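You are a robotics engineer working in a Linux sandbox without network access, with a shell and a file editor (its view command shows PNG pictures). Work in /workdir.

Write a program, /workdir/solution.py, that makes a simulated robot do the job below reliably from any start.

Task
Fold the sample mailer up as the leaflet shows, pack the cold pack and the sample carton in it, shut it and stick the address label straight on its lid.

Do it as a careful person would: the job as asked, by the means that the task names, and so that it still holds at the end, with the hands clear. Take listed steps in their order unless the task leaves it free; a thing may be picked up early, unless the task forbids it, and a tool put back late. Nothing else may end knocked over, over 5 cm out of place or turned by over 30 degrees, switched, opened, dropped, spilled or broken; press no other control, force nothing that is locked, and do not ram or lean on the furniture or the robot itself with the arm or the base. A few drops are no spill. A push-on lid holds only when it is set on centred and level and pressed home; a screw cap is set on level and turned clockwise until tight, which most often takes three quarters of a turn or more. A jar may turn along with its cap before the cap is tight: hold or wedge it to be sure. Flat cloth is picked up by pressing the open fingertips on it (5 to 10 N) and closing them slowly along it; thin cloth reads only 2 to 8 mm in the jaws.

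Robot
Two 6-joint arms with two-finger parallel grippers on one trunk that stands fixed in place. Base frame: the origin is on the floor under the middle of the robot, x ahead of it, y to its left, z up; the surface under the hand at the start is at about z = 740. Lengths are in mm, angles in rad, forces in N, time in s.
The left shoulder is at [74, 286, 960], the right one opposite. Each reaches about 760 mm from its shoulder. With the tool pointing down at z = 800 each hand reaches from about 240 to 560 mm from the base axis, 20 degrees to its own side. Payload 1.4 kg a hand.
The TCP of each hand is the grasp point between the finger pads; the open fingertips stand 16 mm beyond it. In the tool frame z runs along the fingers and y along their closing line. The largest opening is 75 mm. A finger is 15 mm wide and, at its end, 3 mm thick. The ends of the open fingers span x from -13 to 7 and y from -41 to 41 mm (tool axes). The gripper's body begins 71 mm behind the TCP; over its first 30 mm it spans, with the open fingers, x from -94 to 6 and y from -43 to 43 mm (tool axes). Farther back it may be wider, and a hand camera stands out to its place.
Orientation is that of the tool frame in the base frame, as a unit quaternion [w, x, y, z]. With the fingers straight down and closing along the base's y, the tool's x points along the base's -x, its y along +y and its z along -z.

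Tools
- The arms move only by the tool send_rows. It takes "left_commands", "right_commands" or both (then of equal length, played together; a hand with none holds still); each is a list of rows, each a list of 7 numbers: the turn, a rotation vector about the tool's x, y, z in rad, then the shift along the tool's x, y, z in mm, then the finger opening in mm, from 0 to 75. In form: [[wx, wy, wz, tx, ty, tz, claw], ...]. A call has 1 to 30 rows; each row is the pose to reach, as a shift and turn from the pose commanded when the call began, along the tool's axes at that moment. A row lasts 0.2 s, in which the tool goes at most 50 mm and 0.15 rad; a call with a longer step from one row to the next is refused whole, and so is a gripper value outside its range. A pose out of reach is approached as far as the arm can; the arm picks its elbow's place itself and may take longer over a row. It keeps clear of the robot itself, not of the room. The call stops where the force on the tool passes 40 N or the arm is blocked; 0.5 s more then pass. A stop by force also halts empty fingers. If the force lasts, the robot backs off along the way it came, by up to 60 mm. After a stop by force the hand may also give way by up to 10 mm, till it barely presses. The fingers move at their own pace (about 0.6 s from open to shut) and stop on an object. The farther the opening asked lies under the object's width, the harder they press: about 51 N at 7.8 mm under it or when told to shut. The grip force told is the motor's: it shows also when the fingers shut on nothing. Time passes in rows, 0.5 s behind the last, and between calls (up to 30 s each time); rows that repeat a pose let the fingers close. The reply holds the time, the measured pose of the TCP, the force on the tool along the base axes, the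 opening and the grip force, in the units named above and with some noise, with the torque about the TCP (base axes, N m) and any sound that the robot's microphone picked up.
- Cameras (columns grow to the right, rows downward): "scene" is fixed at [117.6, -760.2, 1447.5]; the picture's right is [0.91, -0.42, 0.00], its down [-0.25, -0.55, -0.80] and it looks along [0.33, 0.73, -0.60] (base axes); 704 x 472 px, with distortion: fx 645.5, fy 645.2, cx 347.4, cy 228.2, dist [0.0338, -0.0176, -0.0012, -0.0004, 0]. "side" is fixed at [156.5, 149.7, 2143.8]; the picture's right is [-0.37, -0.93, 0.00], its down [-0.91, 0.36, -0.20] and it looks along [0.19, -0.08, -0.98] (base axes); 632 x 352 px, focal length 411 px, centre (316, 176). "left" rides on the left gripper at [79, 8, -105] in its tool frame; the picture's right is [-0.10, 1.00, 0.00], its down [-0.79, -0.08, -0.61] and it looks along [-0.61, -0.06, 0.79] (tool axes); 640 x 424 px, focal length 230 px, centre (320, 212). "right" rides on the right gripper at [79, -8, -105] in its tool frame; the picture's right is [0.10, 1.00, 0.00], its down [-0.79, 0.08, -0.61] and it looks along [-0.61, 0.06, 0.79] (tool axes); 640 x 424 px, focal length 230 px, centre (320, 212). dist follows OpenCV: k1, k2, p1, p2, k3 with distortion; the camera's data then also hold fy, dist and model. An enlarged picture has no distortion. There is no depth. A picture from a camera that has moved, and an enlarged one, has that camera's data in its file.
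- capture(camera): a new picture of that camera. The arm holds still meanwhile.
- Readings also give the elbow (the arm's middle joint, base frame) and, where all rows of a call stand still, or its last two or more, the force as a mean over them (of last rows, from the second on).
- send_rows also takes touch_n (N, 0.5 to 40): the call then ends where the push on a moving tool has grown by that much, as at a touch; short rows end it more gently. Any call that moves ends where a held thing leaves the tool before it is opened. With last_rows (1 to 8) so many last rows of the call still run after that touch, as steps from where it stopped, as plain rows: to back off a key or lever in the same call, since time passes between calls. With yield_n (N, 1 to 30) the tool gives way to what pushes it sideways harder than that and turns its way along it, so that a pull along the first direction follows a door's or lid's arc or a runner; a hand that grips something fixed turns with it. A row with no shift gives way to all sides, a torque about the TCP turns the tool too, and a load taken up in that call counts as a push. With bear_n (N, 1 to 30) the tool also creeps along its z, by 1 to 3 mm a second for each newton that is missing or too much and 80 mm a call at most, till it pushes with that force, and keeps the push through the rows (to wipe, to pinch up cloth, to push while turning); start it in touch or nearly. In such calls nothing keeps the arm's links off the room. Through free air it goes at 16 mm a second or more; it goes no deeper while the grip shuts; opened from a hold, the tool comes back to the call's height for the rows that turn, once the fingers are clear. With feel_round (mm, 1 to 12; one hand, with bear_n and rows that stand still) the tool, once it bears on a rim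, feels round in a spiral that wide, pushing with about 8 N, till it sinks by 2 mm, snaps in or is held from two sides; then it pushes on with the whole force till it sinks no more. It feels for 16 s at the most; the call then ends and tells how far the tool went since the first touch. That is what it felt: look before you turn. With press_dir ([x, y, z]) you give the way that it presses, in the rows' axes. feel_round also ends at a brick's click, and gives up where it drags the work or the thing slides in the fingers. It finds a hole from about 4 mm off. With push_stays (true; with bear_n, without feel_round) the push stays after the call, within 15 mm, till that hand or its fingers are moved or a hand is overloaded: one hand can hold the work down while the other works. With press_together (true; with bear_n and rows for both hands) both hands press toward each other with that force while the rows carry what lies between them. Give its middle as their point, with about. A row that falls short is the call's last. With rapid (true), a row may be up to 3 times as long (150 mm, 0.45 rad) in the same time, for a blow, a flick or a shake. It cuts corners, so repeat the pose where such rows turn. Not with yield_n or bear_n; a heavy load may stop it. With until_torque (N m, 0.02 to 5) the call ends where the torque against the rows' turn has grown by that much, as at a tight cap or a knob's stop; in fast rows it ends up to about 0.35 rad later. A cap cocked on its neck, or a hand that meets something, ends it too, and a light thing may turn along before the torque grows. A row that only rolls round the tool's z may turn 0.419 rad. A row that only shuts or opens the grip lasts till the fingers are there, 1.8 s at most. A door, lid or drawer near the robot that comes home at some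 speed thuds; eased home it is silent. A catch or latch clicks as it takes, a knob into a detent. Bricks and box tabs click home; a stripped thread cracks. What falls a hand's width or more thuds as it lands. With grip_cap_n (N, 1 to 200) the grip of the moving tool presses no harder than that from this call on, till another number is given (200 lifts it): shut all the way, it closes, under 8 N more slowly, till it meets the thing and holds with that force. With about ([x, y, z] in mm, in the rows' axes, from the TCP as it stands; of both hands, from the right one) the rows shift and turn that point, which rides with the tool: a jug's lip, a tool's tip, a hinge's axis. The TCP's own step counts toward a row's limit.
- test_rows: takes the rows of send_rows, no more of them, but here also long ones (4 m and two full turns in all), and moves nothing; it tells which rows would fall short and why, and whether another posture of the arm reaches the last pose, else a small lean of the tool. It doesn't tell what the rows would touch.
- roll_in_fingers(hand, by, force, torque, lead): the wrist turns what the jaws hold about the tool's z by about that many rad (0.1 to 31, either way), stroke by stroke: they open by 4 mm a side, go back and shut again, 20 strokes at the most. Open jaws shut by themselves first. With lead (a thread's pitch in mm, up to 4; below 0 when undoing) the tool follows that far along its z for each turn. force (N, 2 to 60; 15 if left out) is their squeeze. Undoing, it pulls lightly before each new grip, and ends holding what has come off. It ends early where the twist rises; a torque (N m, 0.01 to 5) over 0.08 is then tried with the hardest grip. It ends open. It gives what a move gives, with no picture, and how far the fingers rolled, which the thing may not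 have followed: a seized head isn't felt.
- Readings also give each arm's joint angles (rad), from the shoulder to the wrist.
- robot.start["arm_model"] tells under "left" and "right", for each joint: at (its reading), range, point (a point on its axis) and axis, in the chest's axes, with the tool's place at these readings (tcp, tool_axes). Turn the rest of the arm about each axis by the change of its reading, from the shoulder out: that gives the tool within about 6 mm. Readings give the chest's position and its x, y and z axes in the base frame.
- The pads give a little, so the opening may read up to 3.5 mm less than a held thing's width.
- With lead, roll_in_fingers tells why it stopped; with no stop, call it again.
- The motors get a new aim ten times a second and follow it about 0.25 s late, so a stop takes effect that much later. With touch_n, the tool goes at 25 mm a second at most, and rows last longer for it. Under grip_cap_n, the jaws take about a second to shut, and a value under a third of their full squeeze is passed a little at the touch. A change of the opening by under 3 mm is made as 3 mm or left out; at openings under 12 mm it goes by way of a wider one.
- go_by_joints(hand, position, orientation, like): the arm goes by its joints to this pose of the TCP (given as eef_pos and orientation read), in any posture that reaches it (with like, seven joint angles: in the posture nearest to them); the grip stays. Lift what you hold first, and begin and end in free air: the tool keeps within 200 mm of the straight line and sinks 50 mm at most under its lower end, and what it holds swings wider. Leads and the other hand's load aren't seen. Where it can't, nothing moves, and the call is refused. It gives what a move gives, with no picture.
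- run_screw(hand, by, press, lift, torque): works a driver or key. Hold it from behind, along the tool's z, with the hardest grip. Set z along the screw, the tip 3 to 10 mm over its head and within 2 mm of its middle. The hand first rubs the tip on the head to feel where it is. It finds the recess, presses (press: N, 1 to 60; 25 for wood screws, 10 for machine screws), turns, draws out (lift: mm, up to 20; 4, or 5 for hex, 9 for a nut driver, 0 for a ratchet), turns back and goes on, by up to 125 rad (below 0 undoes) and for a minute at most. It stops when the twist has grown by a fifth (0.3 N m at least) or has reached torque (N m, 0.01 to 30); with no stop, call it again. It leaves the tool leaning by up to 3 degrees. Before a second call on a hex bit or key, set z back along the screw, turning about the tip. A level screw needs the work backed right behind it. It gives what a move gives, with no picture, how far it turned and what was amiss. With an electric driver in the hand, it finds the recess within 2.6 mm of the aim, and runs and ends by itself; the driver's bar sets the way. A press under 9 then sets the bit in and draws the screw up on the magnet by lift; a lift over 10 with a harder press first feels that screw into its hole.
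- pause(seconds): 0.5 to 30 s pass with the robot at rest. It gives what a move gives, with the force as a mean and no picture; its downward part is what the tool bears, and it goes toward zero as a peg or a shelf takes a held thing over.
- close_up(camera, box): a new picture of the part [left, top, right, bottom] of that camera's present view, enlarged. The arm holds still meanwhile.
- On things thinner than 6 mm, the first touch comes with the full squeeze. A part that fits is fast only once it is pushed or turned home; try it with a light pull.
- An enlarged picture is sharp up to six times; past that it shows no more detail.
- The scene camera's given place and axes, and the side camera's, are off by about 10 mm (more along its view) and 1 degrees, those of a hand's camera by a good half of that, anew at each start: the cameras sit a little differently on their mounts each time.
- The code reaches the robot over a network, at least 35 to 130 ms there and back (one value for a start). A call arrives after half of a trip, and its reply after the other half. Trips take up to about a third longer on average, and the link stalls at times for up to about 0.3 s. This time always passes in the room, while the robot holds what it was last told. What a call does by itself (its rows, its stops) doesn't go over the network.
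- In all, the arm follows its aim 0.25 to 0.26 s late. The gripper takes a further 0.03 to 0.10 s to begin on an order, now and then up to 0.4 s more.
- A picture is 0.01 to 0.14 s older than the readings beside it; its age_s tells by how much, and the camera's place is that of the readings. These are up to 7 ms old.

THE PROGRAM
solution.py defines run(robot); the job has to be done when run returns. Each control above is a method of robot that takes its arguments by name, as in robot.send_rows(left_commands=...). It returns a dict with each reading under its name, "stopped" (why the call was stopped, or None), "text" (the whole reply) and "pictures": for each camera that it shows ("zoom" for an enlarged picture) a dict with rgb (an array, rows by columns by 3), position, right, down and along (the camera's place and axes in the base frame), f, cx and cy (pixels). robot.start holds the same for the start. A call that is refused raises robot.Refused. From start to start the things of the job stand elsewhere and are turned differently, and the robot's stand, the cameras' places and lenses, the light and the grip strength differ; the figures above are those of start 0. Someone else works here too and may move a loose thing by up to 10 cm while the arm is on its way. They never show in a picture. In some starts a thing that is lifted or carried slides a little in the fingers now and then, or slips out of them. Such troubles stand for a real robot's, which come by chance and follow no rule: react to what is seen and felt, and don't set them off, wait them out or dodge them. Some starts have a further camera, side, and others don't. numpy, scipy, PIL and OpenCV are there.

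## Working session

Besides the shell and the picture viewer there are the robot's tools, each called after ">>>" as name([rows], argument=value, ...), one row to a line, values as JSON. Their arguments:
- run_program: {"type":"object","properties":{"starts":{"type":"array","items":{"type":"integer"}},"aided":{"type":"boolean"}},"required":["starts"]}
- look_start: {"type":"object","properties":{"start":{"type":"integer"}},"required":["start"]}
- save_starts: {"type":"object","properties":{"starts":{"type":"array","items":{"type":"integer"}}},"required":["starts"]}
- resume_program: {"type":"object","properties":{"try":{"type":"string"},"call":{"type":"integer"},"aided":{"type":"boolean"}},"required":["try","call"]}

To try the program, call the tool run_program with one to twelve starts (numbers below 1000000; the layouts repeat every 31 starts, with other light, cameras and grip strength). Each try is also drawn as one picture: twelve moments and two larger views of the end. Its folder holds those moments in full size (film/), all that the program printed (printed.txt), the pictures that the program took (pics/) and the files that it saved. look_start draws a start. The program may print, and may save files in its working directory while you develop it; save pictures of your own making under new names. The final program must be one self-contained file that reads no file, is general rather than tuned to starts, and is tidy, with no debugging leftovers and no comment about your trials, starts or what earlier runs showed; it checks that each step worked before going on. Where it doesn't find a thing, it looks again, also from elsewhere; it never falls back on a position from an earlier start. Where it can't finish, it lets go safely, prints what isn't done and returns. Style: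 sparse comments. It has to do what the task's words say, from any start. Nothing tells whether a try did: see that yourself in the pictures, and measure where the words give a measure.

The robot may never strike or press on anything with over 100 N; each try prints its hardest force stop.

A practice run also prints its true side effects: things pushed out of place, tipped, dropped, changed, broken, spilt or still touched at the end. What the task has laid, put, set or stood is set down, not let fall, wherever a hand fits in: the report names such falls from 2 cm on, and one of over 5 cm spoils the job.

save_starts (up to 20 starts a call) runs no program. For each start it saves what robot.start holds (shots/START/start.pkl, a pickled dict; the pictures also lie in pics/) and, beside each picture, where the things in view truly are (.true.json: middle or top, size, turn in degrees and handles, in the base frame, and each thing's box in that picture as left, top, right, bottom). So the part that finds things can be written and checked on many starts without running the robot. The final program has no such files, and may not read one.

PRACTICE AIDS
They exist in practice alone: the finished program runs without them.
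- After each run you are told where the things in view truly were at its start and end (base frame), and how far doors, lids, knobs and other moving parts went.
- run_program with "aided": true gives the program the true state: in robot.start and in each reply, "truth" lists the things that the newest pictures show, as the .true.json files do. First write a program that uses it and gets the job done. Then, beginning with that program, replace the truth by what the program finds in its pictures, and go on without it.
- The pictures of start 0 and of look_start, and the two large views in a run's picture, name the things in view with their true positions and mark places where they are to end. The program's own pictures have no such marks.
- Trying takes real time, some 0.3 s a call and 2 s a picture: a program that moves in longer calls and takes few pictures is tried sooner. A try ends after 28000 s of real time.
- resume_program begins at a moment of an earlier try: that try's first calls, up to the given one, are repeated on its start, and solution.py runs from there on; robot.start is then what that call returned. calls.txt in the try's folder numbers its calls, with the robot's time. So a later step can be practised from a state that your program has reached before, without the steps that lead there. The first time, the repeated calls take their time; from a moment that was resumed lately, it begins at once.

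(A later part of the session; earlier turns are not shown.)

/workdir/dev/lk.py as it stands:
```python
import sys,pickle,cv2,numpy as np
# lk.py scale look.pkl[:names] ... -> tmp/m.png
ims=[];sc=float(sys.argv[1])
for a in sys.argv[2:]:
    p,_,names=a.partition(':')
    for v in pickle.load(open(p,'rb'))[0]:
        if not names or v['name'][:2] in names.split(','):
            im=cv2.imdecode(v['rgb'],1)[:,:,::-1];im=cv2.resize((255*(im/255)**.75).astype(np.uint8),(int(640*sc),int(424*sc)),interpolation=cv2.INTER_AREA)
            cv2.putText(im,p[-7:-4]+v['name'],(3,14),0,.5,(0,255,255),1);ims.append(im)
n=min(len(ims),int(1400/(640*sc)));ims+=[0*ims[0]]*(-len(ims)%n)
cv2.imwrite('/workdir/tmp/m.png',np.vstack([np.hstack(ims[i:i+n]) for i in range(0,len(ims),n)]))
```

```bash
cd /workdir; cat src/i_fold.py
```

```text
# ---------------------------------------------------------------- folding

LIFTED = "left back ear"
FLOOR_HOLD = tool((-58, -25, CARD), 20, 40, -30)


def ear_grip(front=0.0, back=0.0):
    """The left hand's grip on the back ear, with the creases before it at these angles."""
    return hinged(-59, front) @ frame(LIFTED, {LIFTED: 32, "back": back}) @ tool((-99, 92, CARD / 2), -5, 90, 90)


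def lift_ear(b):
    """Walks the ear up by its edge, so that a finger fits under it."""
    def edge(angle, out, up=0):
        return raised(tool(spot(LIFTED, {LIFTED: angle}, -140.4 - out, 84, 0), 0, 8, 90), up)

    def inward(angle):
        return 6 * frame(LIFTED, {LIFTED: angle})[:3, 0]

    down = -2.5 * UP
    b.approach("left", 0, edge(0, 16, 50), to(edge(0, 16, 15), 20), to(edge(0, 16, -1), 5), to(force=down))
    b.do("left", [to(edge(0, 2, -1), 4, down + (2.5, 0, 0)), to(force=down + (4.5, 0, 0)), to(force=inward(0) + down / 2, hold=1),
                  to(force=inward(0)), *[to(edge(k, 2), 3, inward(k)) for k in (9, 18, 27, 36, 45)],
                  to(edge(45, 8), 8), to(edge(45, 22), 10), to(edge(22, 28, 20), 20)], braced=True)
    b.bent(LIFTED, 32)


@insisting("the back ear could not be gripped", 4)
def take_ear(b):
    lift_ear(b)
    lift_ear(b)
    b.look(["left"], LIFTED)
    if b.angles[LIFTED] < 8:
        return False
    grip = ear_grip()
    wide = shift(*12 * grip[:3, 1] * np.sign(grip[2, 1])) @ grip
    b.approach("left", 34, shift(-62, 0, 25) @ wide, to(shift(-58, 0, 0) @ wide, 10), to(wide, 8))
    b.do("left", [to(grip, 4, claw=0, hold=3)])
    if b.pinches("left"):
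        b.angles[LIFTED] = 32
        return True
    b.let_go("left", 34, 60)
    b.look(["left"], LIFTED)
    return False


@insisting("the front wall does not stay up")
def crease_front(b):
    """Holds the front wall down and swings the rest of the blank up about its crease."""
    def lifted(k):
        return ear_grip(front=k), rx(k), (b.moment("front", k) + 40 * np.cos(np.radians(k))) / 151 * UP

    b.hold("right", tool((-20, -88, CARD), 30, 32, -30), 12)
    b.sweep("left", [[lifted(k) for k in ks] for ks in ((10, 20, 30), (40, 50, 60), (70, 78))], 12)
    b.bent("front", 78)
    b.do("left", [to(ear_grip(front=k), 15) for k in (68, 58, 48, 38)])
    held = b.goal("right")
    b.do("right", b.eased("right") + [to(hinged(-59, -15) @ backed(held, 20), 8), to(raised(backed(held, 60), 30), 20)])
    b.do("left", [to(ear_grip(front=k), 12) for k in (28, 18, 8, 0)])
    b.look(["right"], "front")
    return b.angles["front"] > 22


@insisting("the back wall does not lift")
def lever_back(b):
    """Levers the back wall up by its ear, so that a finger fits under it."""
    def levered(k):
        return ear_grip(back=k), rx(k), 0.8 * b.moment("back", k) / 34 * UP

    b.hold("right", FLOOR_HOLD, 18)
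    if not b.pinches("left"):
        take_ear(b)
    b.sweep("left", [[levered(15), levered(30)], [levered(44)]], 3)
    b.bent("back", 44)
    rest = ear_grip(back=b.angles["back"])
    b.do("left", [to(rest, 4), to(claw=24, hold=2), to(backed(rest, 50), 10)], braced=True)
    b.angles[LIFTED] = 17
    b.look(["left"], "back", LIFTED)
    return b.angles["back"] > 10


def back_push(b, angle, drag=None):
    """The stage of a sweep that has the back wall at this angle."""
    y, slope = np.interp(angle, (55, 114), (122, 118)), np.interp(angle, (35, 48, 90, 114, 158), (24, 19, 19, 25, 37))
    drag = np.interp(angle, (45, 80, 124, 140, 158), (0, 0.3, 0.35, 0.3, 0.15)) if drag is None else drag
    force = (b.moment("back", angle) + 35 * np.cos(np.radians(angle)) + 56 * max(0, angle - 135)) / (y - 59)
    return against("back" if y < 122 else "lid", {"back": angle}, -66, y, 5, 90 - slope, 90), rx(angle), force * vec(0, -drag, 1)


def behind_back(b, angle):
    return shift(0, 15, 0) @ back_push(b, angle - 4)[0]


def release_back(b, angle):
    """Lets the back wall spring back from this angle."""
    b.bent("back", angle + 2)
    clear = behind_back(b, b.angles["back"] - 6)
    easing = [back_push(b, k, 0.2) for k in np.arange(angle - 13, b.angles["back"], -14)]
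    b.do("left", [to(T, 10, R @ push) for T, R, push in easing]
         + [to(clear, 8), to(shift(-120, 0, 0) @ clear, 20), to(shift(-140, 0, 60) @ clear, 30)], braced=True)
    b.lift_off("right", 70)
    b.look(HANDS, "back", "lid", "left back ear", "right back ear")


@insisting("the back wall does not come up")
def raise_back(b):
    """Slips a finger under the back wall and bends that over until the lid nears the holding hand."""
    def under(x, z):
        return tool((x, 122, z), 5, 63, 90)

    if not b.rig.arms["right"].force.any():
        b.hold("right", FLOOR_HOLD, 18)
    b.approach("left", 0, under(-175, 30), to(under(-150, 4), 10), to(under(-115, 4), 8))
    b.do("left", [to(under(-85, 4), 6, (1, 0, 0.3)), to(under(-64, 7), 5, (1.5, 0, 1))])
    b.sweep("left", [[back_push(b, k) for k in ks] for ks in ((35,), (45, 55), (68, 80), (92, 104), (114,), (114,))])
    release_back(b, 114)
    return b.angles["back"] > 42


@insisting("the mailer could not be taken by its ear")
def draw_away(b):
    """Slides the mailer by its back ear to where the hands have room in front of it."""
    if not b.off_next_site():
        b.next_site()
        return True
    grip = frame(LIFTED, {LIFTED: 24, "back": b.angles["back"]}) @ tool((-108, 90, CARD / 2), -25, 90, 90)
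    b.approach("left", 34, backed(grip, 60), to(grip, 8, hold=1))
    b.do("left", [to(claw=0, hold=4)])
    held = b.pinches("left")
    if held:
        b.move_on("left", 0)
    b.let_go("left", 34, 60)
    b.look(HANDS, LIFTED)
    return held


@insisting("the back wall does not stay up")
def crease_back(b):
    """Bends the back wall on, with the mailer held beside the lid's way."""
    rest = min(75, b.angles["back"])
    start = behind_back(b, rest)
    b.hold("right", tool((-184, 0, CARD), 45, 18, 45), 28)
    b.approach("left", 0, shift(-120, 0, 0) @ start, to(start, 12))
    b.sweep("left", [[back_push(b, k) for k in ks] for ks in ((rest + 5, (rest + 90) / 2, 85), (100, 112), (124, 134), (143, 150), (154,), (158,), (158,))])
    release_back(b, 156)
    return b.angles["back"] > 72


def front_grip(angle):
    return hinged(-59, 90 - angle) @ tool((-52, -59, 26), 0, 36)


@insisting("the front wall could not be gripped")
def take_front(b):
    """Grips the front wall, stands it upright and holds the mailer down by it."""
    grip = front_grip(max(68, b.angles["front"]))
    around = pose(grip[:3, :3], spot("front", b.angles, -52, -88, CARD))
    around = around @ shift(0, -np.interp(b.angles["front"], (45, 75), (18, 0)) * np.sign(around[1, 1]), 0)
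    b.approach("left", 38, backed(around, 80), to(backed(around, 40), 15), to(around, 8))
    b.do("left", [to(grip, 4, -4 * UP, claw=0, hold=4)])
    if b.pinches("left"):
        b.do("left", [to(front_grip(91), 4, -6 * UP, hold=2)])
        b.angles["front"] = 90
        return True
    b.let_go("left", 38)
    b.look(["left"], "front")
    return False


def raise_walls(b):
    b.hold("right", tool((-40, 80, CARD), 42, 31), 18)
    b.look(["left"])
    take_ear(b)
    b.lift_off("right")
    b.move_on("left", 0)
    crease_front(b)
    lever_back(b)
    raise_back(b)
    draw_away(b)
    crease_back(b)
    take_front(b)
    b.look(["right"], "front")


def walls_up(b):
    return min(b.angles["front"], b.angles["back"]) > 78


@insisting("an ear does not stay in")
def fold_ear(b, hand, wall):
    """Presses an ear flat against its wall, twice, so that it springs back to a right angle."""
    ear, model = f"{hand} {wall} ear", f"left {wall} ear"
    end = 172 if wall == "back" else 166

    def pushed(k, share=1.0):
        angles = {**b.angles, model: k}
        if wall == "back":
            y, attitude = np.interp(k, (90, 140), (72, 66)), (np.interp(k, (0, 90, 165), (0, 30, 45)), 55, 75)
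        else:
            y, attitude = -76, (np.interp(k, (0, 90, 165), (-10, 15, 6)), 45, 85)
        return against(model, angles, -127, y, *attitude), frame(model, angles)[:3, :3], share * b.moment(ear, k) / 42 * vec(0.2, 0, 1)

    start = pushed(min(0, b.angles[ear]) - 22)[0]
    b.approach(hand, 0, raised(backed(start, 60), 30), to(backed(start, 40), 20), to(start, 10))
    strokes = (0, 20, 40), (60, 80, 100), (120, 140), (155, end), (end, 145, 130, 145, 160, end), (end,)
    b.sweep(hand, [[pushed(k) for k in ks] for ks in strokes], 8)
    back = [pushed(*stage) for stage in ((145, 0.4), (120, 0.2), (95, 0), (70, 0))]
    b.do(hand, [to(T, 12, R @ push) for T, R, push in back] + [to(raised(backed(back[-1][0], 50), 30), 20)], braced=True)
    b.bent(ear, end - 4)
    b.angles["back"] -= 20 * (ear == "right back ear")
    b.look([hand], ear)
    return b.angles[ear] > 78 or hand == "left" and not walls_up(b)


@insisting("the back wall leans out too far")
def stand_back(b):
    """Draws the back wall upright again by its right ear, which turns in a light grip."""
    def grip(angle):
        return tool(spot(LIFTED, {"back": angle, LIFTED: 90}, -122, 76), 0, 0, 90, 40)

    start = grip(b.angles["back"])
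    b.approach("right", 32, backed(start, 95), to(backed(start, 45), 15), to(start, 7, hold=1))
    b.do("right", [to(claw=0, hold=8)], grip_cap_n=8)
    if b.pinches("right"):
        b.do("right", [to(grip(k), 3, rx(k) @ vec(0, -0.9, 0.4) * (k - 55) / 6, hold=2 * (k == 91)) for k in (77, 84, 91)], braced=True)
        b.angles["back"] = 82
    b.let_go("right", 32, 95)
    b.look(["right"], "right back ear")
    return b.angles["back"] > 75


def pinch_ears(b, middle):
    """Takes both right ears in one grip and draws them down, which stands the back wall upright."""
    def grip(z, y=0):
        return tool((-85, middle + y, z), 0, 0, 90, 35)

    b.approach("right", 34, backed(grip(18), 110), to(backed(grip(18), 50), 15), to(grip(14), 6))
    b.do("right", [to(grip(5), 3), to(force=-4 * UP, hold=1)])
    floor = b.tip("right")[2, 3]
    b.do("right", [to(grip(floor), 3), to(grip(floor + 7, 1), 3, hold=1)])
    b.rig.settle("right", 0.7)
    b.do("right", [to(claw=0, hold=12)], grip_cap_n=5)
    b.do("right", [to(grip(floor), 2, -7 * UP, hold=1), to(force=-11 * UP, hold=1)])
    b.do("right", [to(force=-11 * UP, hold=5)], grip_cap_n=200)
    b.angles["back"] = 88


def join_ears(b):
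    """Hands the mailer over to the right hand, which then keeps both walls up by their ears."""
    middle = 6
    for least in (84, 83, 78, 78, 78):
        for wall in ("back", "front"):
            if b.angles[f"right {wall} ear"] < 72:
                fold_ear(b, "right", wall)
            if b.angles["back"] < 75:
                stand_back(b)
        held = b.goal("left")
        b.do("left", [to(hinged(-59, -np.degrees(np.arctan(held[2, 1] / held[1, 1]))) @ held, 3, -10 * UP)])
        with contextlib.suppress(Miss):
            pinch_ears(b, middle)
            b.do("left", b.eased("left") + [to(claw=56, hold=5)])
            b.look([])
            if b.pinches("right") and walls_up(b) and b.angles["back"] > least:
                return b.let_go("left", 56)
            middle += 2 if b.angles["front"] > 78 else -3
            b.do("left", [to(force=-6 * UP, claw=0, hold=5)])
            b.let_go("right", 34, 110)
            b.angles.update({"front": 90, "back": 82})
            b.look(["right"], "right back ear", "right front ear")
    raise Trouble("the right ears could not be gripped together")


def fold_ears(b):
    """Folds all four ears in. Where a wall gets away from the right hand, it is taken up again."""
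    stage = b.stage
    for _ in range(3):
        b.move_on("left")
        join_ears(b)
        b.look(["left"])
        b.move_on("right")
        for wall in ("back", "front"):
            if walls_up(b) and b.angles[f"left {wall} ear"] < 78:
                fold_ear(b, "left", wall)
        if walls_up(b):
            return
        b.stage = stage - 1
        b.move_on("right")
        b.let_go("right", 34, 110)
        b.angles["front"] = 60
        b.look(HANDS)
        take_front(b)
        b.look(["right"], "right back ear", "right front ear")
    raise Trouble("the walls do not stay up by their ears")


def wall_grip(z, gap=9.4, tilt=0):
    """The hand astride a side wall, its outer finger on the outer face."""
    return tool((gap / 2 - 89.8, -12, z), 0, tilt, 90, 19)


def seat_tabs(b, hand):
    """Draws the inner wall down in a light grip until its tabs click into the floor."""
    for grip in (7, 7, 11, 13):
        b.do(hand, [to(claw=0, hold=7)], grip_cap_n=grip)
        b.do(hand, [to(wall_grip(12), 2, -1.7 * grip * UP, hold=1), to(wall_grip(6), 2, -2 * grip * UP, hold=2)])
        if "click" in b.rig.heard:
            break
        b.do(hand, [to(force=-3 * UP), to(claw=17, hold=3), to(wall_grip(22), 4, hold=1)], grip_cap_n=200)
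        b.do(hand, [to(claw=0, hold=5)])
    b.do(hand, [to(force=-10 * UP, claw=0, hold=4)], grip_cap_n=200)
    return "click" in b.rig.heard


def press_top(b, hand):
    b.hold(hand, tool((-82.5, -2, 67), 0, 0, 0, 12), 25)
    b.lift_off(hand)


@insisting("a side wall does not lock")
def roll_side(b, hand):
    """Raises the outer wall, rolls the inner one in over the ears and keeps hold of both."""
    outer, top, inner = (f"{hand} {part}" for part in ("outer", "top", "inner"))

    def pushed(up, over, tilt, gap=0, s=25, pull=0.0):
        angles = {"left outer": up, "left top": over / 2, "left inner": over / 2}
        place = ("left inner", angles, -158.1 - s, -12)
        T = against(*place, 0, tilt, 90, 19) if up + over < 190 else tool(spot(*place, 0), 0, tilt, 90, 19)
        force = max(b.moment(top, over / 2) / (s + 3), b.moment(outer, up) / (s + 3 + 63 * np.cos(np.radians(over))) if over < 30 else 0)
        return shift(*-gap / 2 * T[:3, 1] * np.sign(T[0, 1])) @ T, frame("left inner", angles)[:3, :3], force * vec(-pull, 0, 1)

    holder, under = other(hand), tool((-195, -12, 6), 0, 46, 90, 19)
    held = b.goal(holder)
    b.travel(hand, b.place(hand, shift(-40, 0, 45) @ under), 0)
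    b.do(holder, [to(force=-4 * UP), to(about((-88, 0, 0), ry(-8)) @ held, 5, hold=1)])
    b.do(hand, [to(shift(-38, 0, 0) @ under, 12), to(under, 8)], free=True)
    b.do(holder, [to(held, 5), to(force=-12 * UP, hold=1)])
    b.angles[outer] = 6
    b.look([], outer)
    b.sweep(hand, [[pushed(20, 3, 46, s=40), pushed(35, 6, 45, s=40), pushed(50, 14, 45, s=30)], [pushed(65, 24, 44), pushed(80, 40, 40)]], 8)
    T, R, push = pushed(80, 40, 40, 44)
    b.do(hand, [to(between(b.goal(hand), T, i / 4), 8, R @ push, claw=11 * i) for i in (1, 2, 3, 4)])
    b.sweep(hand, [[pushed(88, 62, 34, 44, pull=0.2), pushed(90, 90, 26, 44, pull=0.3)], [pushed(90, 110, 20, 44, 28, 0.2), pushed(90, 128, 14, 44, 32)]], 7)
    b.do(hand, [to(wall_grip(28, 44, 6), 4, -3 * UP), to(wall_grip(18, 44), 4, -2 * UP, hold=1)])
    b.rig.heard = ""
    for _ in range(3):
        if b.do(hand, [to(wall_grip(18, gap), 3, claw=gap) for gap in (36, 28, 20) if gap < b.gap(hand)] + [to(wall_grip(18), 3, claw=0, hold=4)]):
            break
    b.angles.update({outer: 90, top: 86, inner: 94, f"{hand} front ear": 90, f"{hand} back ear": 90})
    if seat_tabs(b, hand):
        return True
    b.let_go(hand, 44, 100)
    b.look([hand], outer, top, inner)
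    if b.angles[outer] < 80:
        return False
    press_top(b, hand)
    b.approach(hand, 30, backed(wall_grip(18), 80), to(wall_grip(18), 8))
    b.do(hand, [to(claw=0, hold=4), to(force=-10 * UP, hold=1)])
    return True


def roll_sides(b):
    roll_side(b, "left")
    b.let_go("right", 24, 110)
    b.look(["right"], "right front ear", "right back ear")
    b.move_on("left")
    roll_side(b, "right")
    b.let_go("right")
    b.move_on("left")
    b.let_go("left")
    b.look(HANDS, "lid")
    for hand in HANDS:
        press_top(b, hand)
        b.lookout(hand)
    b.look(HANDS, "lid", "left outer", "right outer")
    if min(b.angles[wall] for wall in ("front", "back", "left outer", "right outer")) < 80:
        raise Trouble("the walls have sprung open")
```

```bash
cd /workdir; cat src/j_pack.py src/k_shut.py src/l_label.py
```

```text
# ---------------------------------------------------------------- packing

def sight_near(b, camera, name, near):
    view = b.rig.zoom(camera, tf(near, 1.9 * corners_of(name)))
    return view and sighting(view, name, near)


def holds(b, name):
    return abs(b.gap("left") - THINGS[name][2] + 1) < 5


def pick(b, name):
    """Takes a thing by its long sides; tells whether that has worked."""
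    find(b, name)
    easy, T = grasp(b, b.things[name], b.solids("left", name))
    if easy < 0:
        slide(b, name, free_spot(b, name))
        return False
    b.travel("left", raised(T @ GRIP, 40), 75)
    b.rig.settle("left")
    seen = sight_near(b, "left", name, T)
    if seen is None or np.linalg.norm((seen - T)[:3, 3]) > 15:
        return False
    T = T @ flat(*(inv(T) @ seen)[:2, 3], wrap(yaw_of(inv(T) @ seen), 180), 0)
    b.rig.follow("left", [to(T @ GRIP, 8, hold=1)], free=True)
    b.rig.settle("left")
    b.rig.follow("left", [to(claw=0, hold=7)], grip_cap_n=8)
    if holds(b, name):
        b.rig.follow("left", [to(raised(T @ GRIP, 12), 6)], free=True)
        del b.room.blocks[name]
        return True
    b.rig.follow("left", [to(claw=75, hold=3), to(raised(T @ GRIP, 50), 12)])
    return False


def berth(name, packed):
    """Where in the mailer a thing is to lie: along its depth, beside what is in it or else on top of that."""
    _, length, width, height = THINGS[name]
    for x in (33, -34, -42, 42):
        place = flat(x, 2, 90, CARD + height)
        if Block(place, (length / 2, width / 2), 0).beside(packed).min(initial=99) > 6:
            return place
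    return flat(np.clip(packed[:, 0].mean(), -30, 30), 2, 90, packed[:, 2].max() + height)


def lying_inside(b, name, place):
    """Points round the thing's top, in the mailer's frame, if it lies in there as low as the place; else None."""
    b.look(["left"])
    b.travel("left", b.M @ tool((9, -25, 135), 0), 75)
    seen = sight_near(b, "left", name, b.M @ shift(0, 0, place[2, 3]))
    if seen is None:
        return None
    note(b, name, seen)
    del b.room.blocks[name]
    top = corners_of(name)[1::2]
    rim = tf(inv(b.M) @ seen, edge_points([top])[0])
    return rim if abs(rim[:, 0]).max() < 83 and abs(rim[:, 1]).max() < 63 else None


def pack(b, name, packed):
    """Lays a thing in the mailer, the hand leaning clear of the side wall; gives the points round its top."""
    place = berth(name, packed)
    x, floor = place[0, 3], place[2, 3] - THINGS[name][3]
    leaning = about((x - 26 * np.sign(x), 0, floor), ry(-np.sign(x) * max(0, abs(x) - 22) * 0.8))

    def over(y, z):
        return shift(0, y, z) @ leaning @ place @ GRIP

    for _ in range(5):
        if not pick(b, name):
            continue
        if b.carry("left", b.M @ over(-4, 96 - place[2, 3]), tf(inv(GRIP), corners_of(name))) and holds(b, name):
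            if b.do("left", [to(over(0, 24), 10)], free=True):
                b.rig.settle("left")
                b.do("left", [to(over(0, 0), 4), to(force=-3 * UP), to(over(5, 0), 3, -2 * UP, hold=1), to()])
            b.do("left", [to(claw=THINGS[name][2] + 5, hold=3), to(over(2, 34), 8), to(over(-12, 94), 20)], grip_cap_n=200)
        rim = lying_inside(b, name, place)
        if rim is not None:
            return rim
    raise Trouble(f"the {name} could not be packed")


def pack_goods(b):
    packed = np.zeros((0, 3))
    for name in GOODS:
        packed = np.vstack([packed, pack(b, name, packed)])


# ---------------------------------------------------------------- shutting the lid

@insisting("the lid could not be gripped")
def hold_lid(b):
    grip = frame("lid", b.angles) @ inv(frame("lid", {"back": 90})) @ tool((-62, 59, 122), 0, 70)
    b.approach("right", 40, backed(grip, 95), to(grip, 12, hold=1))
    b.do("right", [to(claw=0, hold=4)])
    held = b.pinches("right")
    if not held:
        b.let_go("right", 40, 95)
    b.look(["left"], "lid")
    return held


def flap_leg(b, crease, angle):
    """The leg that brings a flap of the lid to this angle with one finger, the other one behind the lid."""
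    model = crease.replace("right", "left")
    angles, gap = {**b.angles, model: angle}, np.interp(angle, (80, 115, 140, 172), (75, 52, 38, 8))
    x, y, tilt = (-48, 278.8, 64) if crease == "tuck" else (-118.7, 174, 70)
    T = tool(spot(model, angles, x, y, 0), np.interp(angle, (40, 140), (20, 0)), tilt)
    T = T @ shift(0, gap / 2 + np.interp(angle, (0, 60, 120), (7, 3, 0)), 0)
    return to(T, 9, frame(model, angles)[:3, 2] * b.moment(crease, angle) / 42 * np.interp(angle, (115, 140), (1, 0)), claw=gap)


FLAP_STAGES = (0, 20, 40, 60, 70, 80, 90, 102, 115, 128, 140, 156)


def fold_flap(b, hand, crease, end):
    """Bends a flap toward the lid and keeps both between the fingers."""
    start = flap_leg(b, crease, min(-28, b.angles[crease] - 20))[0]
    b.approach(hand, 75, backed(start, 50), to(start, 15))
    b.do(hand, [flap_leg(b, crease, k) for k in FLAP_STAGES if k < end - 5] + [flap_leg(b, crease, end)[:4] + (4,)], braced=True)
    b.angles[crease] = end


def release_flap(b, hand, crease):
    """Presses a wing flat; lets the flap spring back slowly, so that it keeps its set."""
    if crease != "tuck":
        b.do(hand, [to(flap_leg(b, crease, 172)[0], 5, claw=0, hold=4)])
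        b.angles[crease] = 172
    end, rest = b.angles[crease], 0.557 * b.angles[crease]
    legs = [flap_leg(b, crease, k) for k in FLAP_STAGES[::-1] if rest - 30 < k < end - 5]
    b.do(hand, [to(T, 6, claw=claw, hold=1) for T, _, _, claw, _ in legs] + [to(backed(legs[-1][0], 55), 20)])
    b.angles[crease] = rest


@insisting("the lid's flaps do not stay in")
def fold_flaps(b):
    """Folds the wings square. The tuck flap is left wider, for its spring is what keeps the lid shut."""
    if b.angles["right wing"] < 25:
        hold_lid(b)
    else:
        fold_flap(b, "right", "right wing", 160)
    if b.angles["tuck"] < 52:
        fold_flap(b, "left", "tuck", 122)
        release_flap(b, "left", "tuck")
        b.look(["left"], "tuck", "lid")
    fold_flap(b, "left", "left wing", 160)
    if b.angles["right wing"] < 90:
        b.let_go("right", 40, 95)
        b.look(["right"], "lid")
        fold_flap(b, "right", "right wing", 160)
    for hand in ("right", "left"):
        release_flap(b, hand, hand + " wing")
    b.look(HANDS, "lid", "tuck", "left wing", "right wing")
    return min(b.angles["left wing"], b.angles["right wing"]) > 82 and b.angles["tuck"] > 50


@insisting("the lid does not shut")
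def shut_lid(b):
    """Lowers the lid with its tuck flap pinched inward, so that this passes behind the front wall."""
    def normal(angle):
        return frame("lid", {"back": 90, "lid": angle})[:3, 2]

    def on_lid(angle, radius, gap, force, lean=0):
        T = tool(spot("lid", {"back": 90, "lid": angle}, -22, 122.2 + radius, 0), 0, 14, 0, lean)
        return to(T @ shift(0, -gap / 2, 0), 7, force * normal(angle), claw=gap)

    def astride(angle, tuck, force, more=0):
        angles = {"back": 90, "lid": angle, "tuck": tuck}
        span = spot("lid", angles, -22, 200, 0) - spot("tuck", angles, -22, 271, 0)
        return on_lid(angle, 77.8, min(75, np.linalg.norm(span) + more), force, np.degrees(np.arctan2(span[2], span[1])))

    def touch():
        _, y, z = tf(b.tip("left"), (0, b.gap("left") / 2, 0))
        return np.degrees(np.arctan2(59 - y, z - 65.5)), np.hypot(59 - y, z - 65.5)

    b.hold("right", tool((-86, -25, 66), 0, 45, 90), 12)
    start = on_lid(min(0, b.angles["lid"]) - 8, 100, 75, 0)[0]
    b.approach("left", 75, backed(start, 50), to(start, 12))
    b.do("left", [on_lid(k, 100, 75, force) for k, force in ((0, 1), *((k, 2.5) for k in range(10, 71, 10)), (55, 1), (35, 0))], braced=True)
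    rest = min(80, b.angles["tuck"])
    over = astride(42, rest, 0, 16)
    b.do("left", [to(backed(over[0], 25), 12, claw=over[3]), over], free=True)
    b.rig.settle("left")
    b.do("left", [astride(48, rest, 0.6, 8)], braced=True)
    b.do("left", [astride(48, k, 0.3) for k in (80, 95, 110, 122)] + [astride(48, 122, 0.3, -5)[:4] + (3,)], braced=True, grip_cap_n=10)
    (angle, radius), grip = touch(), b.tip("left")
    b.do("left", [to(about((0, 59, 64.5), rx(k - angle)) @ grip, 6, 4 * (k - 40) / radius * normal(k)) for k in np.linspace(angle, 70, 4)], braced=True)
    (angle, radius), lean = touch(), np.degrees(np.arcsin(b.tip("left")[2, 1]))
    b.do("left", [on_lid(angle, radius, b.gap("left") + 8, 2.2, lean - 8), on_lid(angle + 1, radius, 52, 2.6, 12), on_lid(angle + 3, radius, 70, 3, 4)], braced=True, grip_cap_n=200)
    b.do("left", [on_lid(83, radius, 75, 5, 2), on_lid(90, radius, 75, 6), to(force=-10 * UP, hold=2)], braced=True)
    b.angles.update({"lid": 88, "tuck": 90, "left wing": 90, "right wing": 90})
    for hand in HANDS:
        b.lift_off(hand)
    b.lookout("right")
    b.hold("left", tool((-22, -42, 66), 0, 14), 22)
    b.lift_off("left")
    b.look(HANDS, "lid")
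    return b.angles["lid"] > 85


# ---------------------------------------------------------------- the label

LABEL_PLACE = shift(15, 0, 65.5)


def label_grip(heading):
    """The right hand's pose in the frame of the label that it holds by the near edge."""
    return tool((0, -13, 0), heading, 90, -90)


def peeling(heading, slope):
    """The right hand's pose for taking the label, in the frame of the label on its feeder."""
    return shift(0, -8, 0) @ pose(rx(-slope)) @ tool((0, 0, 0), heading, 90, -90)


def tilted_label(slope, height=0):
    """The label's pose in the mailer's frame, with its far edge over its place on the lid."""
    return raised(LABEL_PLACE, height) @ about((0, 22, 0), rx(-slope))


def plan_label(b, M):
    """How easily the label goes from its feeder to the lid at M, the grip's heading and the slopes at both ends."""
    solids, options = [BEAM, TABLETOP] + mailer_solids(M, b.angles), []
    for heading in range(80, 161, 10):
        taking = best((ease("right", [backed(b.things[LABEL] @ peeling(heading, slope), d) for d in (0, 50)], solids, hull(40, 48))
                       - abs(slope - 30) / 200, slope) for slope in range(15, 51, 5))
        laying = best((ease("right", [shift(*M[:3, :3] @ (0, 0, z)) @ M @ shift(x, 0, 0) @ tilted_label(slope) @ label_grip(heading)
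                                      for x, z in ((0, 30), (0, 0), (0, -6))], solids, hull(12, 48)) - abs(slope - 31) / 200, slope) for slope in (28, 31, 34))
        options.append((min(taking[0], laying[0]) - abs(heading - 115) / 500, heading, taking[1], laying[1]))
    return best(options)


def turn_mailer(b):
    """Turns the shut mailer counterclockwise by a push on the front of its left wall."""
    start = tool((-108, -42, 35), 0, 35)
    b.approach("left", 0, raised(backed(start, 30), 20), to(start, 10))
    b.do("left", [to(shift(55, 4, 0) @ start, 5, (2, 0, 0), hold=1), to(start, 12), to(raised(backed(start, 30), 40), 20)])
    b.M = b.M @ about((20, 20, 0), rz(20))
    b.look(HANDS)


def peel_label(b, heading, slope):
    """Takes the label off its feeder by the free edge."""
    T = b.things[LABEL]
    b.travel("right", backed(T @ peeling(heading, slope), 45), 40)
    b.rig.settle("right")
    seen = sight_near(b, "right", LABEL, T)
    if seen is not None and apart(seen, T)[0] < 15:
        note(b, LABEL, seen)
    T = b.things[LABEL]
    b.rig.follow("right", [to(T @ peeling(heading, slope), 8, hold=1)], free=True)
    b.rig.settle("right", 0.6)
    b.rig.follow("right", [to(claw=20, hold=1), to(claw=0, hold=6)], grip_cap_n=10)
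    b.rig.follow("right", [to(T @ shift(0, -back, up) @ peeling(heading, slope), step) for back, up, step in ((3, 8, 3), (10, 25, 5), (20, 50, 8))])


def label_seen(b, expected):
    """The label's pose in the frame of the one expected, as the left hand's camera sees it, else None."""
    for headings in ((15, 30, 0, 45), (-30, -15, -45)):
        b.lookout("left", headings)
        seen = sight_near(b, "left", LABEL, expected)
        if seen is not None:
            return flat(*(inv(expected) @ seen)[:2, 3], wrap(yaw_of(inv(expected) @ seen), 180), 0)
    return None


def pinning(b, point):
    """The left hand's pose with its open fingertips on the lid, to the left and right of a point."""
    poses = [tool(point, 0, 0, roll, lean) for roll in (90, -90) for lean in (0, -10, -20, -30)]
    solids = b.solids("left")
    return best((ease("left", [b.M @ T, b.M @ raised(T, 40)], solids, hull(44, 40)) - k / 200, T) for k, T in enumerate(poses))[1]


@insisting("the label did not come onto the lid")
def lay_label(b):
    find(b, LABEL)
    _, heading, taking, laying = plan_label(b, b.M)
    peel_label(b, heading, taking)
    grip = label_grip(heading)
    if not b.carry("right", b.M @ tilted_label(laying, 30) @ grip, tf(inv(grip), corners_of(LABEL))):
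        return False
    b.rig.follow("right", [to(b.M @ tilted_label(laying, 10) @ grip, 8, hold=1)], free=True)
    b.rig.settle("right")
    off = label_seen(b, b.rig.tip("right") @ inv(grip))
    if off is None:
        b.rig.follow("right", [to(b.M @ tilted_label(laying, 50) @ grip, 12, claw=40)], grip_cap_n=200)
        return False
    touching = b.M @ tilted_label(laying) @ inv(off) @ grip
    b.rig.follow("right", [to(raised(touching, 7), 3, hold=1)])
    b.rig.settle("right")
    b.rig.follow("right", [to(touching, 2), to(force=-UP, hold=1)])
    opened, away = shift(*6 * tilted_label(laying)[:3, 2] @ b.M[:3, :3].T) @ touching, -b.M[:3, 1]
    lowered = shift(*5 * away - 11 * UP) @ opened
    b.rig.follow("right", [to(opened, 3, claw=12, hold=3), to(lowered, 2, -UP, hold=2)], grip_cap_n=200)
    pin = pinning(b, tf(LABEL_PLACE, (0, 12, 1)))
    b.approach("left", 44, raised(pin, 40), to(raised(pin, 8), 8))
    b.rig.settle("left")
    b.do("left", [to(pin, 2), to(force=-4 * UP, hold=1), to(force=-8 * UP, hold=2)])
    b.rig.follow("right", [to(shift(*30 * away) @ lowered, 2, hold=1), to(shift(*36 * away + 40 * UP) @ lowered, 8)])
    b.lift_off("left", 40)
    return True


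def stick_label(b):
    for _ in range(3):
        if plan_label(b, b.M)[0] < 0.4:
            turn_mailer(b)
    lay_label(b)
    b.travel("right", park("right"))
    for y, claw in ((0, 0), (-12, 64), (12, 64)):
        T = pinning(b, tf(LABEL_PLACE, (0, y, 0)))
        b.do("left", [to(raised(T, 25), 15, claw=claw, hold=3), to(raised(T, 8), 8), to(T, 3), to(force=-8 * UP, hold=2)])
        b.lift_off("left", 25)
    b.look(["left"])
    off = label_seen(b, b.M @ LABEL_PLACE)
    if off is None or abs(yaw_of(off)) > 6:
        raise Trouble("the label does not lie straight on the lid")
```

```bash
cd /workdir; cat dev/lg.sh; cat dev/build.py; cat dev/harness.py 2>/dev/null | head -150; ls dev
```

```text
#!/bin/bash
# lg.sh RUN [from-pattern] [m]   (m: with moves)
f=/workdir/runs/$1/log.txt
sed -n "/${2:-=====}/,\$p" $f | grep -v -E '^\s+(File|~|\^)|^    [a-zA-Z~^]|^!! look|^Traceback' | { [ -z "$3" ] && grep -v -E '^   m[0-9]' || cat; } | sed -E 's/ (LFE|LBE|RFE|RBE|LO|RO|LT|LI|RT|RI|FW|BW)(8[7-9]|9[0-3])\b//g; s/  +/ /g; s/\[ /[/g; s/ le ri sc si//; s/ [0-9.]+s$//; s/ \| off$//' | cut -c1-170
import sys,glob,base64,zlib
# build.py                      -> the plain program
# build.py dev [flags] [ck.pkl] [extra.py] -> with the development overlay
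s=''.join(open(f).read() for f in sorted(glob.glob('/workdir/src/?_*.py')))
if len(sys.argv)>1:
    a=sys.argv[2:];ck=[x for x in a if x.endswith('.pkl')];ex=[x for x in a if x.endswith('.py')]
    s=s.replace("if step(*args):","if logged(step, args):")
    s=s.replace("agreed = misfit <","print('misfit %.2f sights'%misfit,len(self.sights));agreed = misfit <")
    s+='\nFLAGS=%r\n'%dict((x+'=1').split('=')[:2] for x in a if x not in ck+ex)
    s+='STATE=%r\n'%(base64.b64encode(zlib.compress(open(ck[0],'rb').read())).decode() if ck else None)
    s+=open('/workdir/dev/harness.py').read()+''.join(open(x).read() for x in ex)
compile(s,'solution.py','exec');open('/workdir/solution.py','w').write(s)

# ---- development harness
from scipy.optimize import least_squares
import pickle,base64,zlib,time,sys,io,traceback
np.set_printoptions(precision=1,suppress=True,linewidth=200)
T0=time.time();_print=print;LOGF=open('log.txt','w');NOTES=[]
def print(*a): _print(*a,file=LOGF,flush=True)
def flag(*a): print('!!',*a);NOTES.append('[%d] '%ROBOT.n+' '.join(map(str,a)))
class Counted:
    def __init__(s,robot,n=0): s._r=robot;s.n=n;s.start=robot.start;s.Refused=robot.Refused;s.truth={};s.last={};s.pics=0
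    def shot(s,tag):
        s.n+=1;r=s._r.capture(camera='scene');cv2.imwrite(f'{tag}{s.n:03d}.jpg',r['pictures']['scene']['rgb'][:,:,::-1],[1,92])
    def __getattr__(s,k):
        def f(**a):
            s.n+=1;r=getattr(s._r,k)(**a)
            if k in('capture','close_up'):
                s.pics+=1;s.last={t['name'].replace('sample mailer ',''):t for t in r.get('truth') or []};s.truth.update(s.last);RECENT.update(s.last)
            elif k!='pause': RECENT.clear()
            if r.get('stopped'):
                flag('stop in',stack(),str(r['stopped'])[:110]);s.shot('stop')
            x=[l for l in r['text'].split('\n') if not l.startswith(('left_','right_','chest','t:','left joints','right joints','stopped','stops so far','heard: nothing')) and 'f, cx and cy' not in l and l]
            if x and k in('send_rows','pause','go_by_joints'):
                print('  [%d]'%s.n,stack(1),str(x)[:260],r.get('heard',''))
                if 'reach' in str(x) or 'leant' in str(x): NOTES.append('[%d] %s %s'%(s.n,stack(1),str(x).replace('out of reach, approached as far as the arm can','')[:130]))
            return r
        return f
RECENT={}
def stack(n=2):
    f=sys._getframe();L=[]
    while f:
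        if f.f_code.co_name not in('stack','f','follow','do','hold','approach','let_go','carry','travel','lift_off','sweep','repeated','<genexpr>','send','logged','look','fit_mailer','g','sighting','sight_near'): L.append(f.f_code.co_name)
        f=f.f_back
    return '<'.join(L[:n])
class Pk(pickle.Pickler):
    def persistent_id(s,o):
        if isinstance(o,Counted): return 'robot'
        if isinstance(o,type) and o.__name__ in globals() and globals()[o.__name__] is o: return 'cls:'+o.__name__
def checkpoint(name,b):
    with open(f'ck_{name}.pkl','wb') as f: Pk(f).dump((ROBOT.n,name,b))
    print('CK',name,'call',ROBOT.n,'pics',ROBOT.pics,'%.0fs'%(time.time()-T0))
LONG={'front wall':'front','back wall':'back','lid':'lid','tuck flap':'tuck'}
for _h in HANDS: LONG.update({_h+' front ear':_h+' front ear',_h+' back ear':_h+' back ear',_h+' outer wall':_h+' outer',_h+' wall top':_h+' top',_h+' inner wall':_h+' inner',_h+' lid wing':_h+' wing'})
def short(c): return {'front':'FW','back':'BW','lid':'LID','tuck':'TK'}.get(c) or ''.join(w[0].upper() for w in c.split())
def true_state(t):
    A={LONG[k]:v['now'] for k,v in t.items() if k in LONG};m=t.get('sample mailer')
    if m is None: return None,A
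    P=[vec(0,0,0)];Q=[vec(*m['centre'])]
    for k,v in t.items():
        p=LONG.get(k,'')
        if p.endswith('outer'): P.append(vec(PANELS[p][1][0],0,0));Q.append(v['pivot'])
        if p in('front','back'): P.append(vec(0,PANELS[p][1][1],0));Q.append(v['pivot'])
        if p.endswith('inner') and p.replace('inner','outer') in A and p.replace('inner','top') in A: P.append(spot(p,A,PANELS[p][1][0],0));Q.append(v['pivot'])
    P,Q=np.array(P,float),np.array(Q,float)
    x=least_squares(lambda x:np.r_[(tf(flat(*x),P)-Q)[:,:2].ravel(),wrap(x[2]-m['yaw'])],[*m['centre'][:2],m['yaw']]).x
    return flat(*x),A
def fmt(T): return '(%.0f %.0f %.1f)'%(*T[:2,3],yaw_of(T))
def fmt1(T): return '(%.1f %.1f %.1f)'%(*T[:2,3],yaw_of(T))
def angs(A): return ' '.join(f'{short(c)}{A[c]:.0f}' for c in CREASES if c in A and abs(A[c])>1.5)
def wh(b,h,tag=''): print(' ',tag,h,'goal',b.goal(h)[:3,3],'is',b.tip(h)[:3,3],'F',b.axes(h).T@b.rig.reply[h+'_wrist_force'],'gap',b.rig.arms[h].gap)
def snap(b,tag='',cam='scene',room=60):
    v=b.rig.zoom(cam,np.vstack([mailer_points(b.M,b.angles)+d for d in room*np.vstack([np.eye(3),-np.eye(3)[:2]])]))
    if v: cv2.imwrite(f's{ROBOT.n:03d}_{tag}.jpg',v.rgb[:,:,::-1],[1,92])
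    M,A=true_state(RECENT);print('  snap',tag,ROBOT.n,fmt1(inv(b.M)@b.off@M) if M is not None else '',angs(A))
def logged(step,args):
    b=args[0]
    if isinstance(b,Rehearsal): return step(*args)
    name=step.__name__+''.join('_'+a.split()[0] for a in args[1:] if isinstance(a,str))
    if 'hold' not in name: print('>',name,ROBOT.n)
    try: ok=step(*args)
    except Miss as e: flag('miss',name,e);raise
    if not ok: flag('failed',name,'gaps',b.gap('left'),b.gap('right'),angs(b.angles))
    return ok
_fit=fit_mailer
def fit_mailer(views,M0,A0,loose,far=False):
    t=time.time();M,A,share=_fit(views,M0,A0,loose,far);TM,TA=true_state(RECENT);b=BENCH
    if TM is not None: TM=b.off@TM
    if 'keep' in FLAGS:
        V=[dict(v.__dict__,rgb=cv2.imencode('.png',v.rgb)[1]) for v in views];pickle.dump((V,M0,A0,loose,far,TM,TA,stack(),M,A,share),open(f'look{ROBOT.n:03d}.pkl','wb'))
    bad={c:A[c]-TA[c] for c in TA if abs(A[c]-TA[c])>(5 if c in loose or c in('front','back','lid') else 12)};D=inv(TM)@M if TM is not None else np.eye(4)
    print('  look',ROBOT.n,stack(1),''.join(v.name[:2]+' ' for v in views)+'share %.2f'%share,'moved',fmt1(inv(M0)@M),'err',fmt1(D) if TM is not None else '?','|',angs(TA or A),'| off',' '.join(f'{short(c)}{d:+.0f}' for c,d in bad.items()),'%.1fs'%(time.time()-t))
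    if bad or np.linalg.norm(D[:2,3])>3.5 or abs(yaw_of(D))>2 or share<=.52:
        if 'quiet' not in FLAGS: flag('look',stack(1),'%.2f'%share,fmt1(D),' '.join(f'{short(c)}{d:+.0f}' for c,d in bad.items()))
    if 'truth' in FLAGS: return M if TM is None else TM,{**A0,**TA},1
    return M,A,share
_calibrate=calibrate
def calibrate(b,count):
    ok=_calibrate(b,count);M=true_state(RECENT)[0]
    if ok and M is not None: b.off=b.M@inv(M)
    print('calibrated',ok,fmt(b.M),'vs true',fmt1(inv(M)@b.M) if M is not None else '');return ok
_sighting=sighting
def sighting(view,name,near=None):
    T=_sighting(view,name,near);t=ROBOT.last.get(name)
    if view.name in HANDS and stack(1)!='<listcomp>':
        o='  sight %d %s %s '%(ROBOT.n,stack(1),name)+(fmt(T) if T is not None else 'none')
        if t:
            X=BENCH.off@flat(*t['centre'][:2],t['yaw']);o+=' true %s z%.0f tilt %s'%(fmt(X),t['centre'][2],t.get('tilt'))
        print(o)
    return T
def traced(name,after=None):
    f=globals()[name]
    def g(b,*a):
        if isinstance(b,Rehearsal): return f(b,*a)
        print('>',name,ROBOT.n,*[x for x in a if isinstance(x,(str,int))]);r=f(b,*a)
        if after: print('  ',after(b,*a))
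        return r
    globals()[name]=g
traced('push_blank',lambda b:'%s true %s'%(fmt(b.M),ROBOT.last.get('sample mailer',{}).get('centre')))
traced('slide',lambda b,n,m:'%s by %s now %s'%(n,m[:2,3],fmt(b.things[n])))
for _n in('fold_flap','release_flap','peel_label','turn_mailer','seat_tabs'): traced(_n,lambda b,*a:'gaps %s %s'%(b.gap('left'),b.gap('right')))
def run(robot):
    global ROBOT,BENCH
    ROBOT=Counted(robot);k0=0
    if STATE:
        class U(pickle.Unpickler):
            def persistent_load(s,p): return ROBOT if p=='robot' else globals()[p[4:]]
        ROBOT.n,k0,b=U(io.BytesIO(zlib.decompress(base64.b64decode(STATE)))).load()
    else: b=Bench(ROBOT);b.off=np.eye(4)
    BENCH=b;end='done';b.__dict__.setdefault('stage',0);b.room.__dict__.setdefault('overhang',[])
    for a in b.rig.arms.values(): a.__dict__.setdefault('astray',False)
    try:
        if 'experiment' in globals(): return experiment(b)
        for k,(name,step) in enumerate(STEPS):
            if k0<=k<int(FLAGS.get('stop',99)):
                print('=====',k,name);step(b)
                for v in b.rig.lenses.values(): v.rgb=None
                if k==0: print('leaflet',fmt(b.room.blocks['leaflet'].place@shift(-150,0,0)),'edge',fmt(b.room.edge))
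                if k==1: print('sites',*map(fmt,b.sites))
                checkpoint(k+1,b)
        if 'stop' not in FLAGS: withdraw(b)
    except Exception as e:
        end='ENDED in %d %s: %r'%(k if 'k' in locals() else -1,name if 'k' in locals() else '',e);print(traceback.format_exc())
        if not isinstance(e,Trouble): end+=traceback.format_exc()[-500:]
    finally:
        print(end);_print('\n'.join(NOTES[-12:]));_print(end,'calls',ROBOT.n,'pics',ROBOT.pics,'%.0fs'%(time.time()-T0))
_do=Bench.do
def do(b,hand,legs,*a,**k):
    r=_do(b,hand,legs,*a,**k)
    if not isinstance(b,Rehearsal) and any(x and x in FLAGS.get('trace','').split(',') for x in stack(3).split('<')):
        n=ROBOT.n;v=b.rig.zoom(FLAGS.get('cam','scene'),np.vstack([mailer_points(b.M,b.angles)+d for d in 20*np.vstack([np.eye(3),-np.eye(3)[:2]])]))
        if v: cv2.imwrite(f't{n:03d}.jpg',v.rgb[:,:,::-1],[1,92])
        M,A=true_state(RECENT);arm=b.rig.arms[hand]
        print('   %d %s'%(n,hand[0]),b.goal(hand)[:3,3].round().astype(int),'lag',(b.goal(hand)-b.tip(hand))[:3,3].round().astype(int),'F',b.axes(hand).T@arm.force,'g%.0f'%arm.gap,fmt(inv(b.M)@b.off@M) if M is not None else '',angs(A))
    return r
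Bench.do=do
_follow=Rig.follow
def follow(rig,hand,legs,*a,**k):
    r=_follow(rig,hand,legs,*a,**k);b=BENCH;arm=rig.arms[hand]
    if b.M is not None:
        g=b.goal(hand);t=b.tip(hand);q=arm.command;m=np.minimum(q-LOW,HIGH-q)
        print('   m%d %s %s'%(ROBOT.n,stack(1),hand[0]),g[:3,3].round().astype(int),'lag',(g-t)[:3,3].round().astype(int),'F',(b.axes(hand).T@arm.force).round().astype(int),'g%.0f'%arm.gap,'dq',(1000*(q-arm.q)).round().astype(int),'J%d:%.2f'%(m.argmin()+1,m.min()) if m.min()<.1 else '')
beam.py
bot0.py
build.py
cal16.pkl
calfit.py
calfit2.py
chk.py
common.py
dry.py
e1.py
e10.py
e11.py
e12.py
e13.py
e14.py
e15.py
e16.py
e17.py
e18.py
e19.py
e2.py
e20.py
e21.py
e22.py
e23.py
e24.py
e25.py
e26.py
e27.py
e28.py
e29.py
e3.py
e30.py
e31.py
e32.py
e33.py
e34.py
e35.py
e36.py
e37.py
e38.py
e39.py
e4.py
e40.py
e5.py
e6.py
e7.py
e8.py
e9.py
ed.py
fr.py
harness.py
harness_old.py
kin.py
kin0.py
lay.py
ld.py
lg.sh
lib0.py
lk.py
mont.py
opt.py
outline.py
pinch.py
rect.py
t_choose.py
t_find.py
t_fit.py
t_foot.py
t_fr.py
t_items.py
t_lay.py
t_limit.py
t_map.py
t_over.py
t_pose.py
t_push.py
t_rect.py
t_sight.py
t_sites.py
t_tab.py
t_things.py
tri.py
vis0.py
x1.py
x2.py
```

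```bash
cd /workdir; grep CK runs/088_start11/log.txt; dev/lg.sh 088_start11 "CK 7" | sed -E 's/ dq.*//' | cut -c1-260 | head -70
```

```text
CK 1 call 48 pics 23 75s
CK 2 call 48 pics 23 147s
CK 3 call 151 pics 40 290s
CK 4 call 249 pics 68 567s
CK 5 call 360 pics 107 1000s
CK 6 call 436 pics 131 1254s
CK 7 call 486 pics 143 1336s
CK 7 call 486 pics 143
===== 7 folding the lid's flaps
> fold_flaps 486
 look 494 hold_lid share 0.85 moved (-3.1 1.2 0.0) err (-1.0 0.3 0.0) | RT94 RI86
> fold_flap 494 left tuck 122
 gaps 48.3 2.2
> release_flap 497 left tuck
 gaps 74.6 2.2
 look 503 fold_flaps share 0.84 moved (-3.9 -1.0 0.2) err (-0.7 0.5 0.1) | TK71 RT94 RI86
> fold_flap 503 left left wing 160
 gaps 20.2 2.2
 look 512 fold_flaps share 0.88 moved (2.1 2.3 -0.1) err (-0.4 0.8 0.0) | TK70 LW157
> fold_flap 512 right right wing 160
 gaps 18.6 19.2
> release_flap 515 right right wing
 gaps 18.6 74.9
> release_flap 517 left left wing
 gaps 74.6 74.9
 look 525 fold_flaps share 0.87 moved (38.2 14.3 -27.7) err (-1.2 -0.4 0.5) | TK65 LW102 RT94 RI86 RW24 | off RW+28 LW-6
!! failed fold_flaps gaps 59.5 59.8 TK66 LFE81 LBE81 LT85 LI94 LW95 RFE98 RBE95 RT85 RW52
> fold_flaps 525
> fold_flap 525 right right wing 160
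 gaps 59.5 19.5
> fold_flap 529 left left wing 160
 gaps 19.2 19.5
> release_flap 533 right right wing
 gaps 18.9 74.9
> release_flap 535 left left wing
 gaps 74.9 74.9
 look 543 fold_flaps share 0.13 moved (4.5 -12.6 -11.5) err (8.0 1.9 26.5) | TK66 LW102 RI86 RW24 | off TK+26 LW-51
 look 547 fold_flaps share 0.89 moved (-4.0 -8.9 -37.8) err (-1.0 -0.4 0.1) | TK66 LW102 RI86 RW24
!! failed fold_flaps gaps 60.2 59.8 LID2 TK64 LFE84 LBE84 LT82 LW100 RFE97 RBE95 RT86 RW23
> fold_flaps 547
 [549] hold_lid ["right hand out of reach, approached as far as the arm can: row 15 (row 15: the arm would meet the robot's body; short by 10.0 mm and 0.0 rad)"] 
 [551] hold_lid ["right hand out of reach, approached as far as the arm can: row 1 (row 1: the arm would meet the robot's body; short by 8.0 mm and 0.052 rad)"] 
<run_path>.Trouble: the right hand was stopped on its way

ENDED in 7 folding the lid's flaps: Trouble('the right hand was stopped on its way')
```

```bash
cd /workdir; sed -n '/look 503/,/look 525/p' runs/088_start11/log.txt | sed -E 's/ dq.*//' | cut -c1-220; grep sites runs/088_start11/log.txt; ls runs/088_start11 | tail -30; python dev/lk.py 0.6 runs/088_start11/look512.pkl runs/088_start11/look525.pkl
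```

```text
  look 503 fold_flaps le ri sc si share 0.84 moved (-3.9 -1.0 0.2) err (-0.7 0.5 0.1) | BW90 TK71 LT90 RFE90 RBE90 RO90 RT94 RI86 | off  2.3s
> fold_flap 503 left left wing 160
   m504 fold_flap l [-173  108  133] lag [1 0 3] F [0 0 0] g75
   m505 fold_flap l [-128  124  116] lag [0 2 1] F [0 0 0] g75
   m506 fold_flap l [-38  55 117] lag [ 4  0 -1] F [0 0 0] g20
   gaps 20.2 2.2
   m507 fold_flaps r [-159   61  154] lag [-1 -3  1] F [0 0 0] g40
   m508 lookout r [-101   -7  215] lag [-2  2 -1] F [0 0 0] g60
  look 512 fold_flaps le ri sc si share 0.88 moved (2.1 2.3 -0.1) err (-0.4 0.8 0.0) | FW90 BW90 TK70 LFE90 LBE90 LO90 LT90 LI90 LW157 | off  1.2s
> fold_flap 512 right right wing 160
   m513 fold_flap r [-173  106  133] lag [0 1 5] F [0 0 0] g75
   m514 fold_flap r [-128  122  116] lag [-1  1  0] F [0 0 0] g75
   m515 fold_flap r [-38  54 117] lag [-2 -6 -6] F [0 0 0] g19
   gaps 18.6 19.2
> release_flap 515 right right wing
   m516 release_flap r [-35  56 116] lag [ 0  0 -1] F [0 0 0] g0
   m517 release_flap r [-152   47  136] lag [-2 -4 -3] F [0 0 0] g75
   gaps 18.6 74.9
> release_flap 517 left left wing
   m518 release_flap l [-35  56 116] lag [-3  7  3] F [0 0 0] g4
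   m519 release_flap l [-152   47  136] lag [ 2 -6 -2] F [0 0 0] g75
   gaps 74.6 74.9
   m520 lookout l [-101   -7  215] lag [ 0  0 -1] F [0 0 0] g60
   m521 lookout r [-101   -7  215] lag [-1  0 -1] F [0 0 0] g60
  look 525 fold_flaps le ri sc si share 0.87 moved (38.2 14.3 -27.7) err (-1.2 -0.4 0.5) | TK65 LFE90 LT89 LW102 RFE90 RBE90 RO90 RT94 RI86 RW24 | off RW+28 LW-6 4.2s
sites (435 80 -80.0) (435 80 -80.0) (435 80 -80.0) (390 180 -90.0) (405 40 -90.0) (405 40 -90.0) (345 60 -90.0)
look201.pkl
look218.pkl
look239.pkl
look249.pkl
look260.pkl
look274.pkl
look284.pkl
look298.pkl
look314.pkl
look320.pkl
look329.pkl
look343.pkl
look357.pkl
look368.pkl
look384.pkl
look392.pkl
look413.pkl
look419.pkl
look436.pkl
look460.pkl
look484.pkl
look494.pkl
look503.pkl
look512.pkl
look525.pkl
look543.pkl
look547.pkl
pics
printed.txt
solution.py
```

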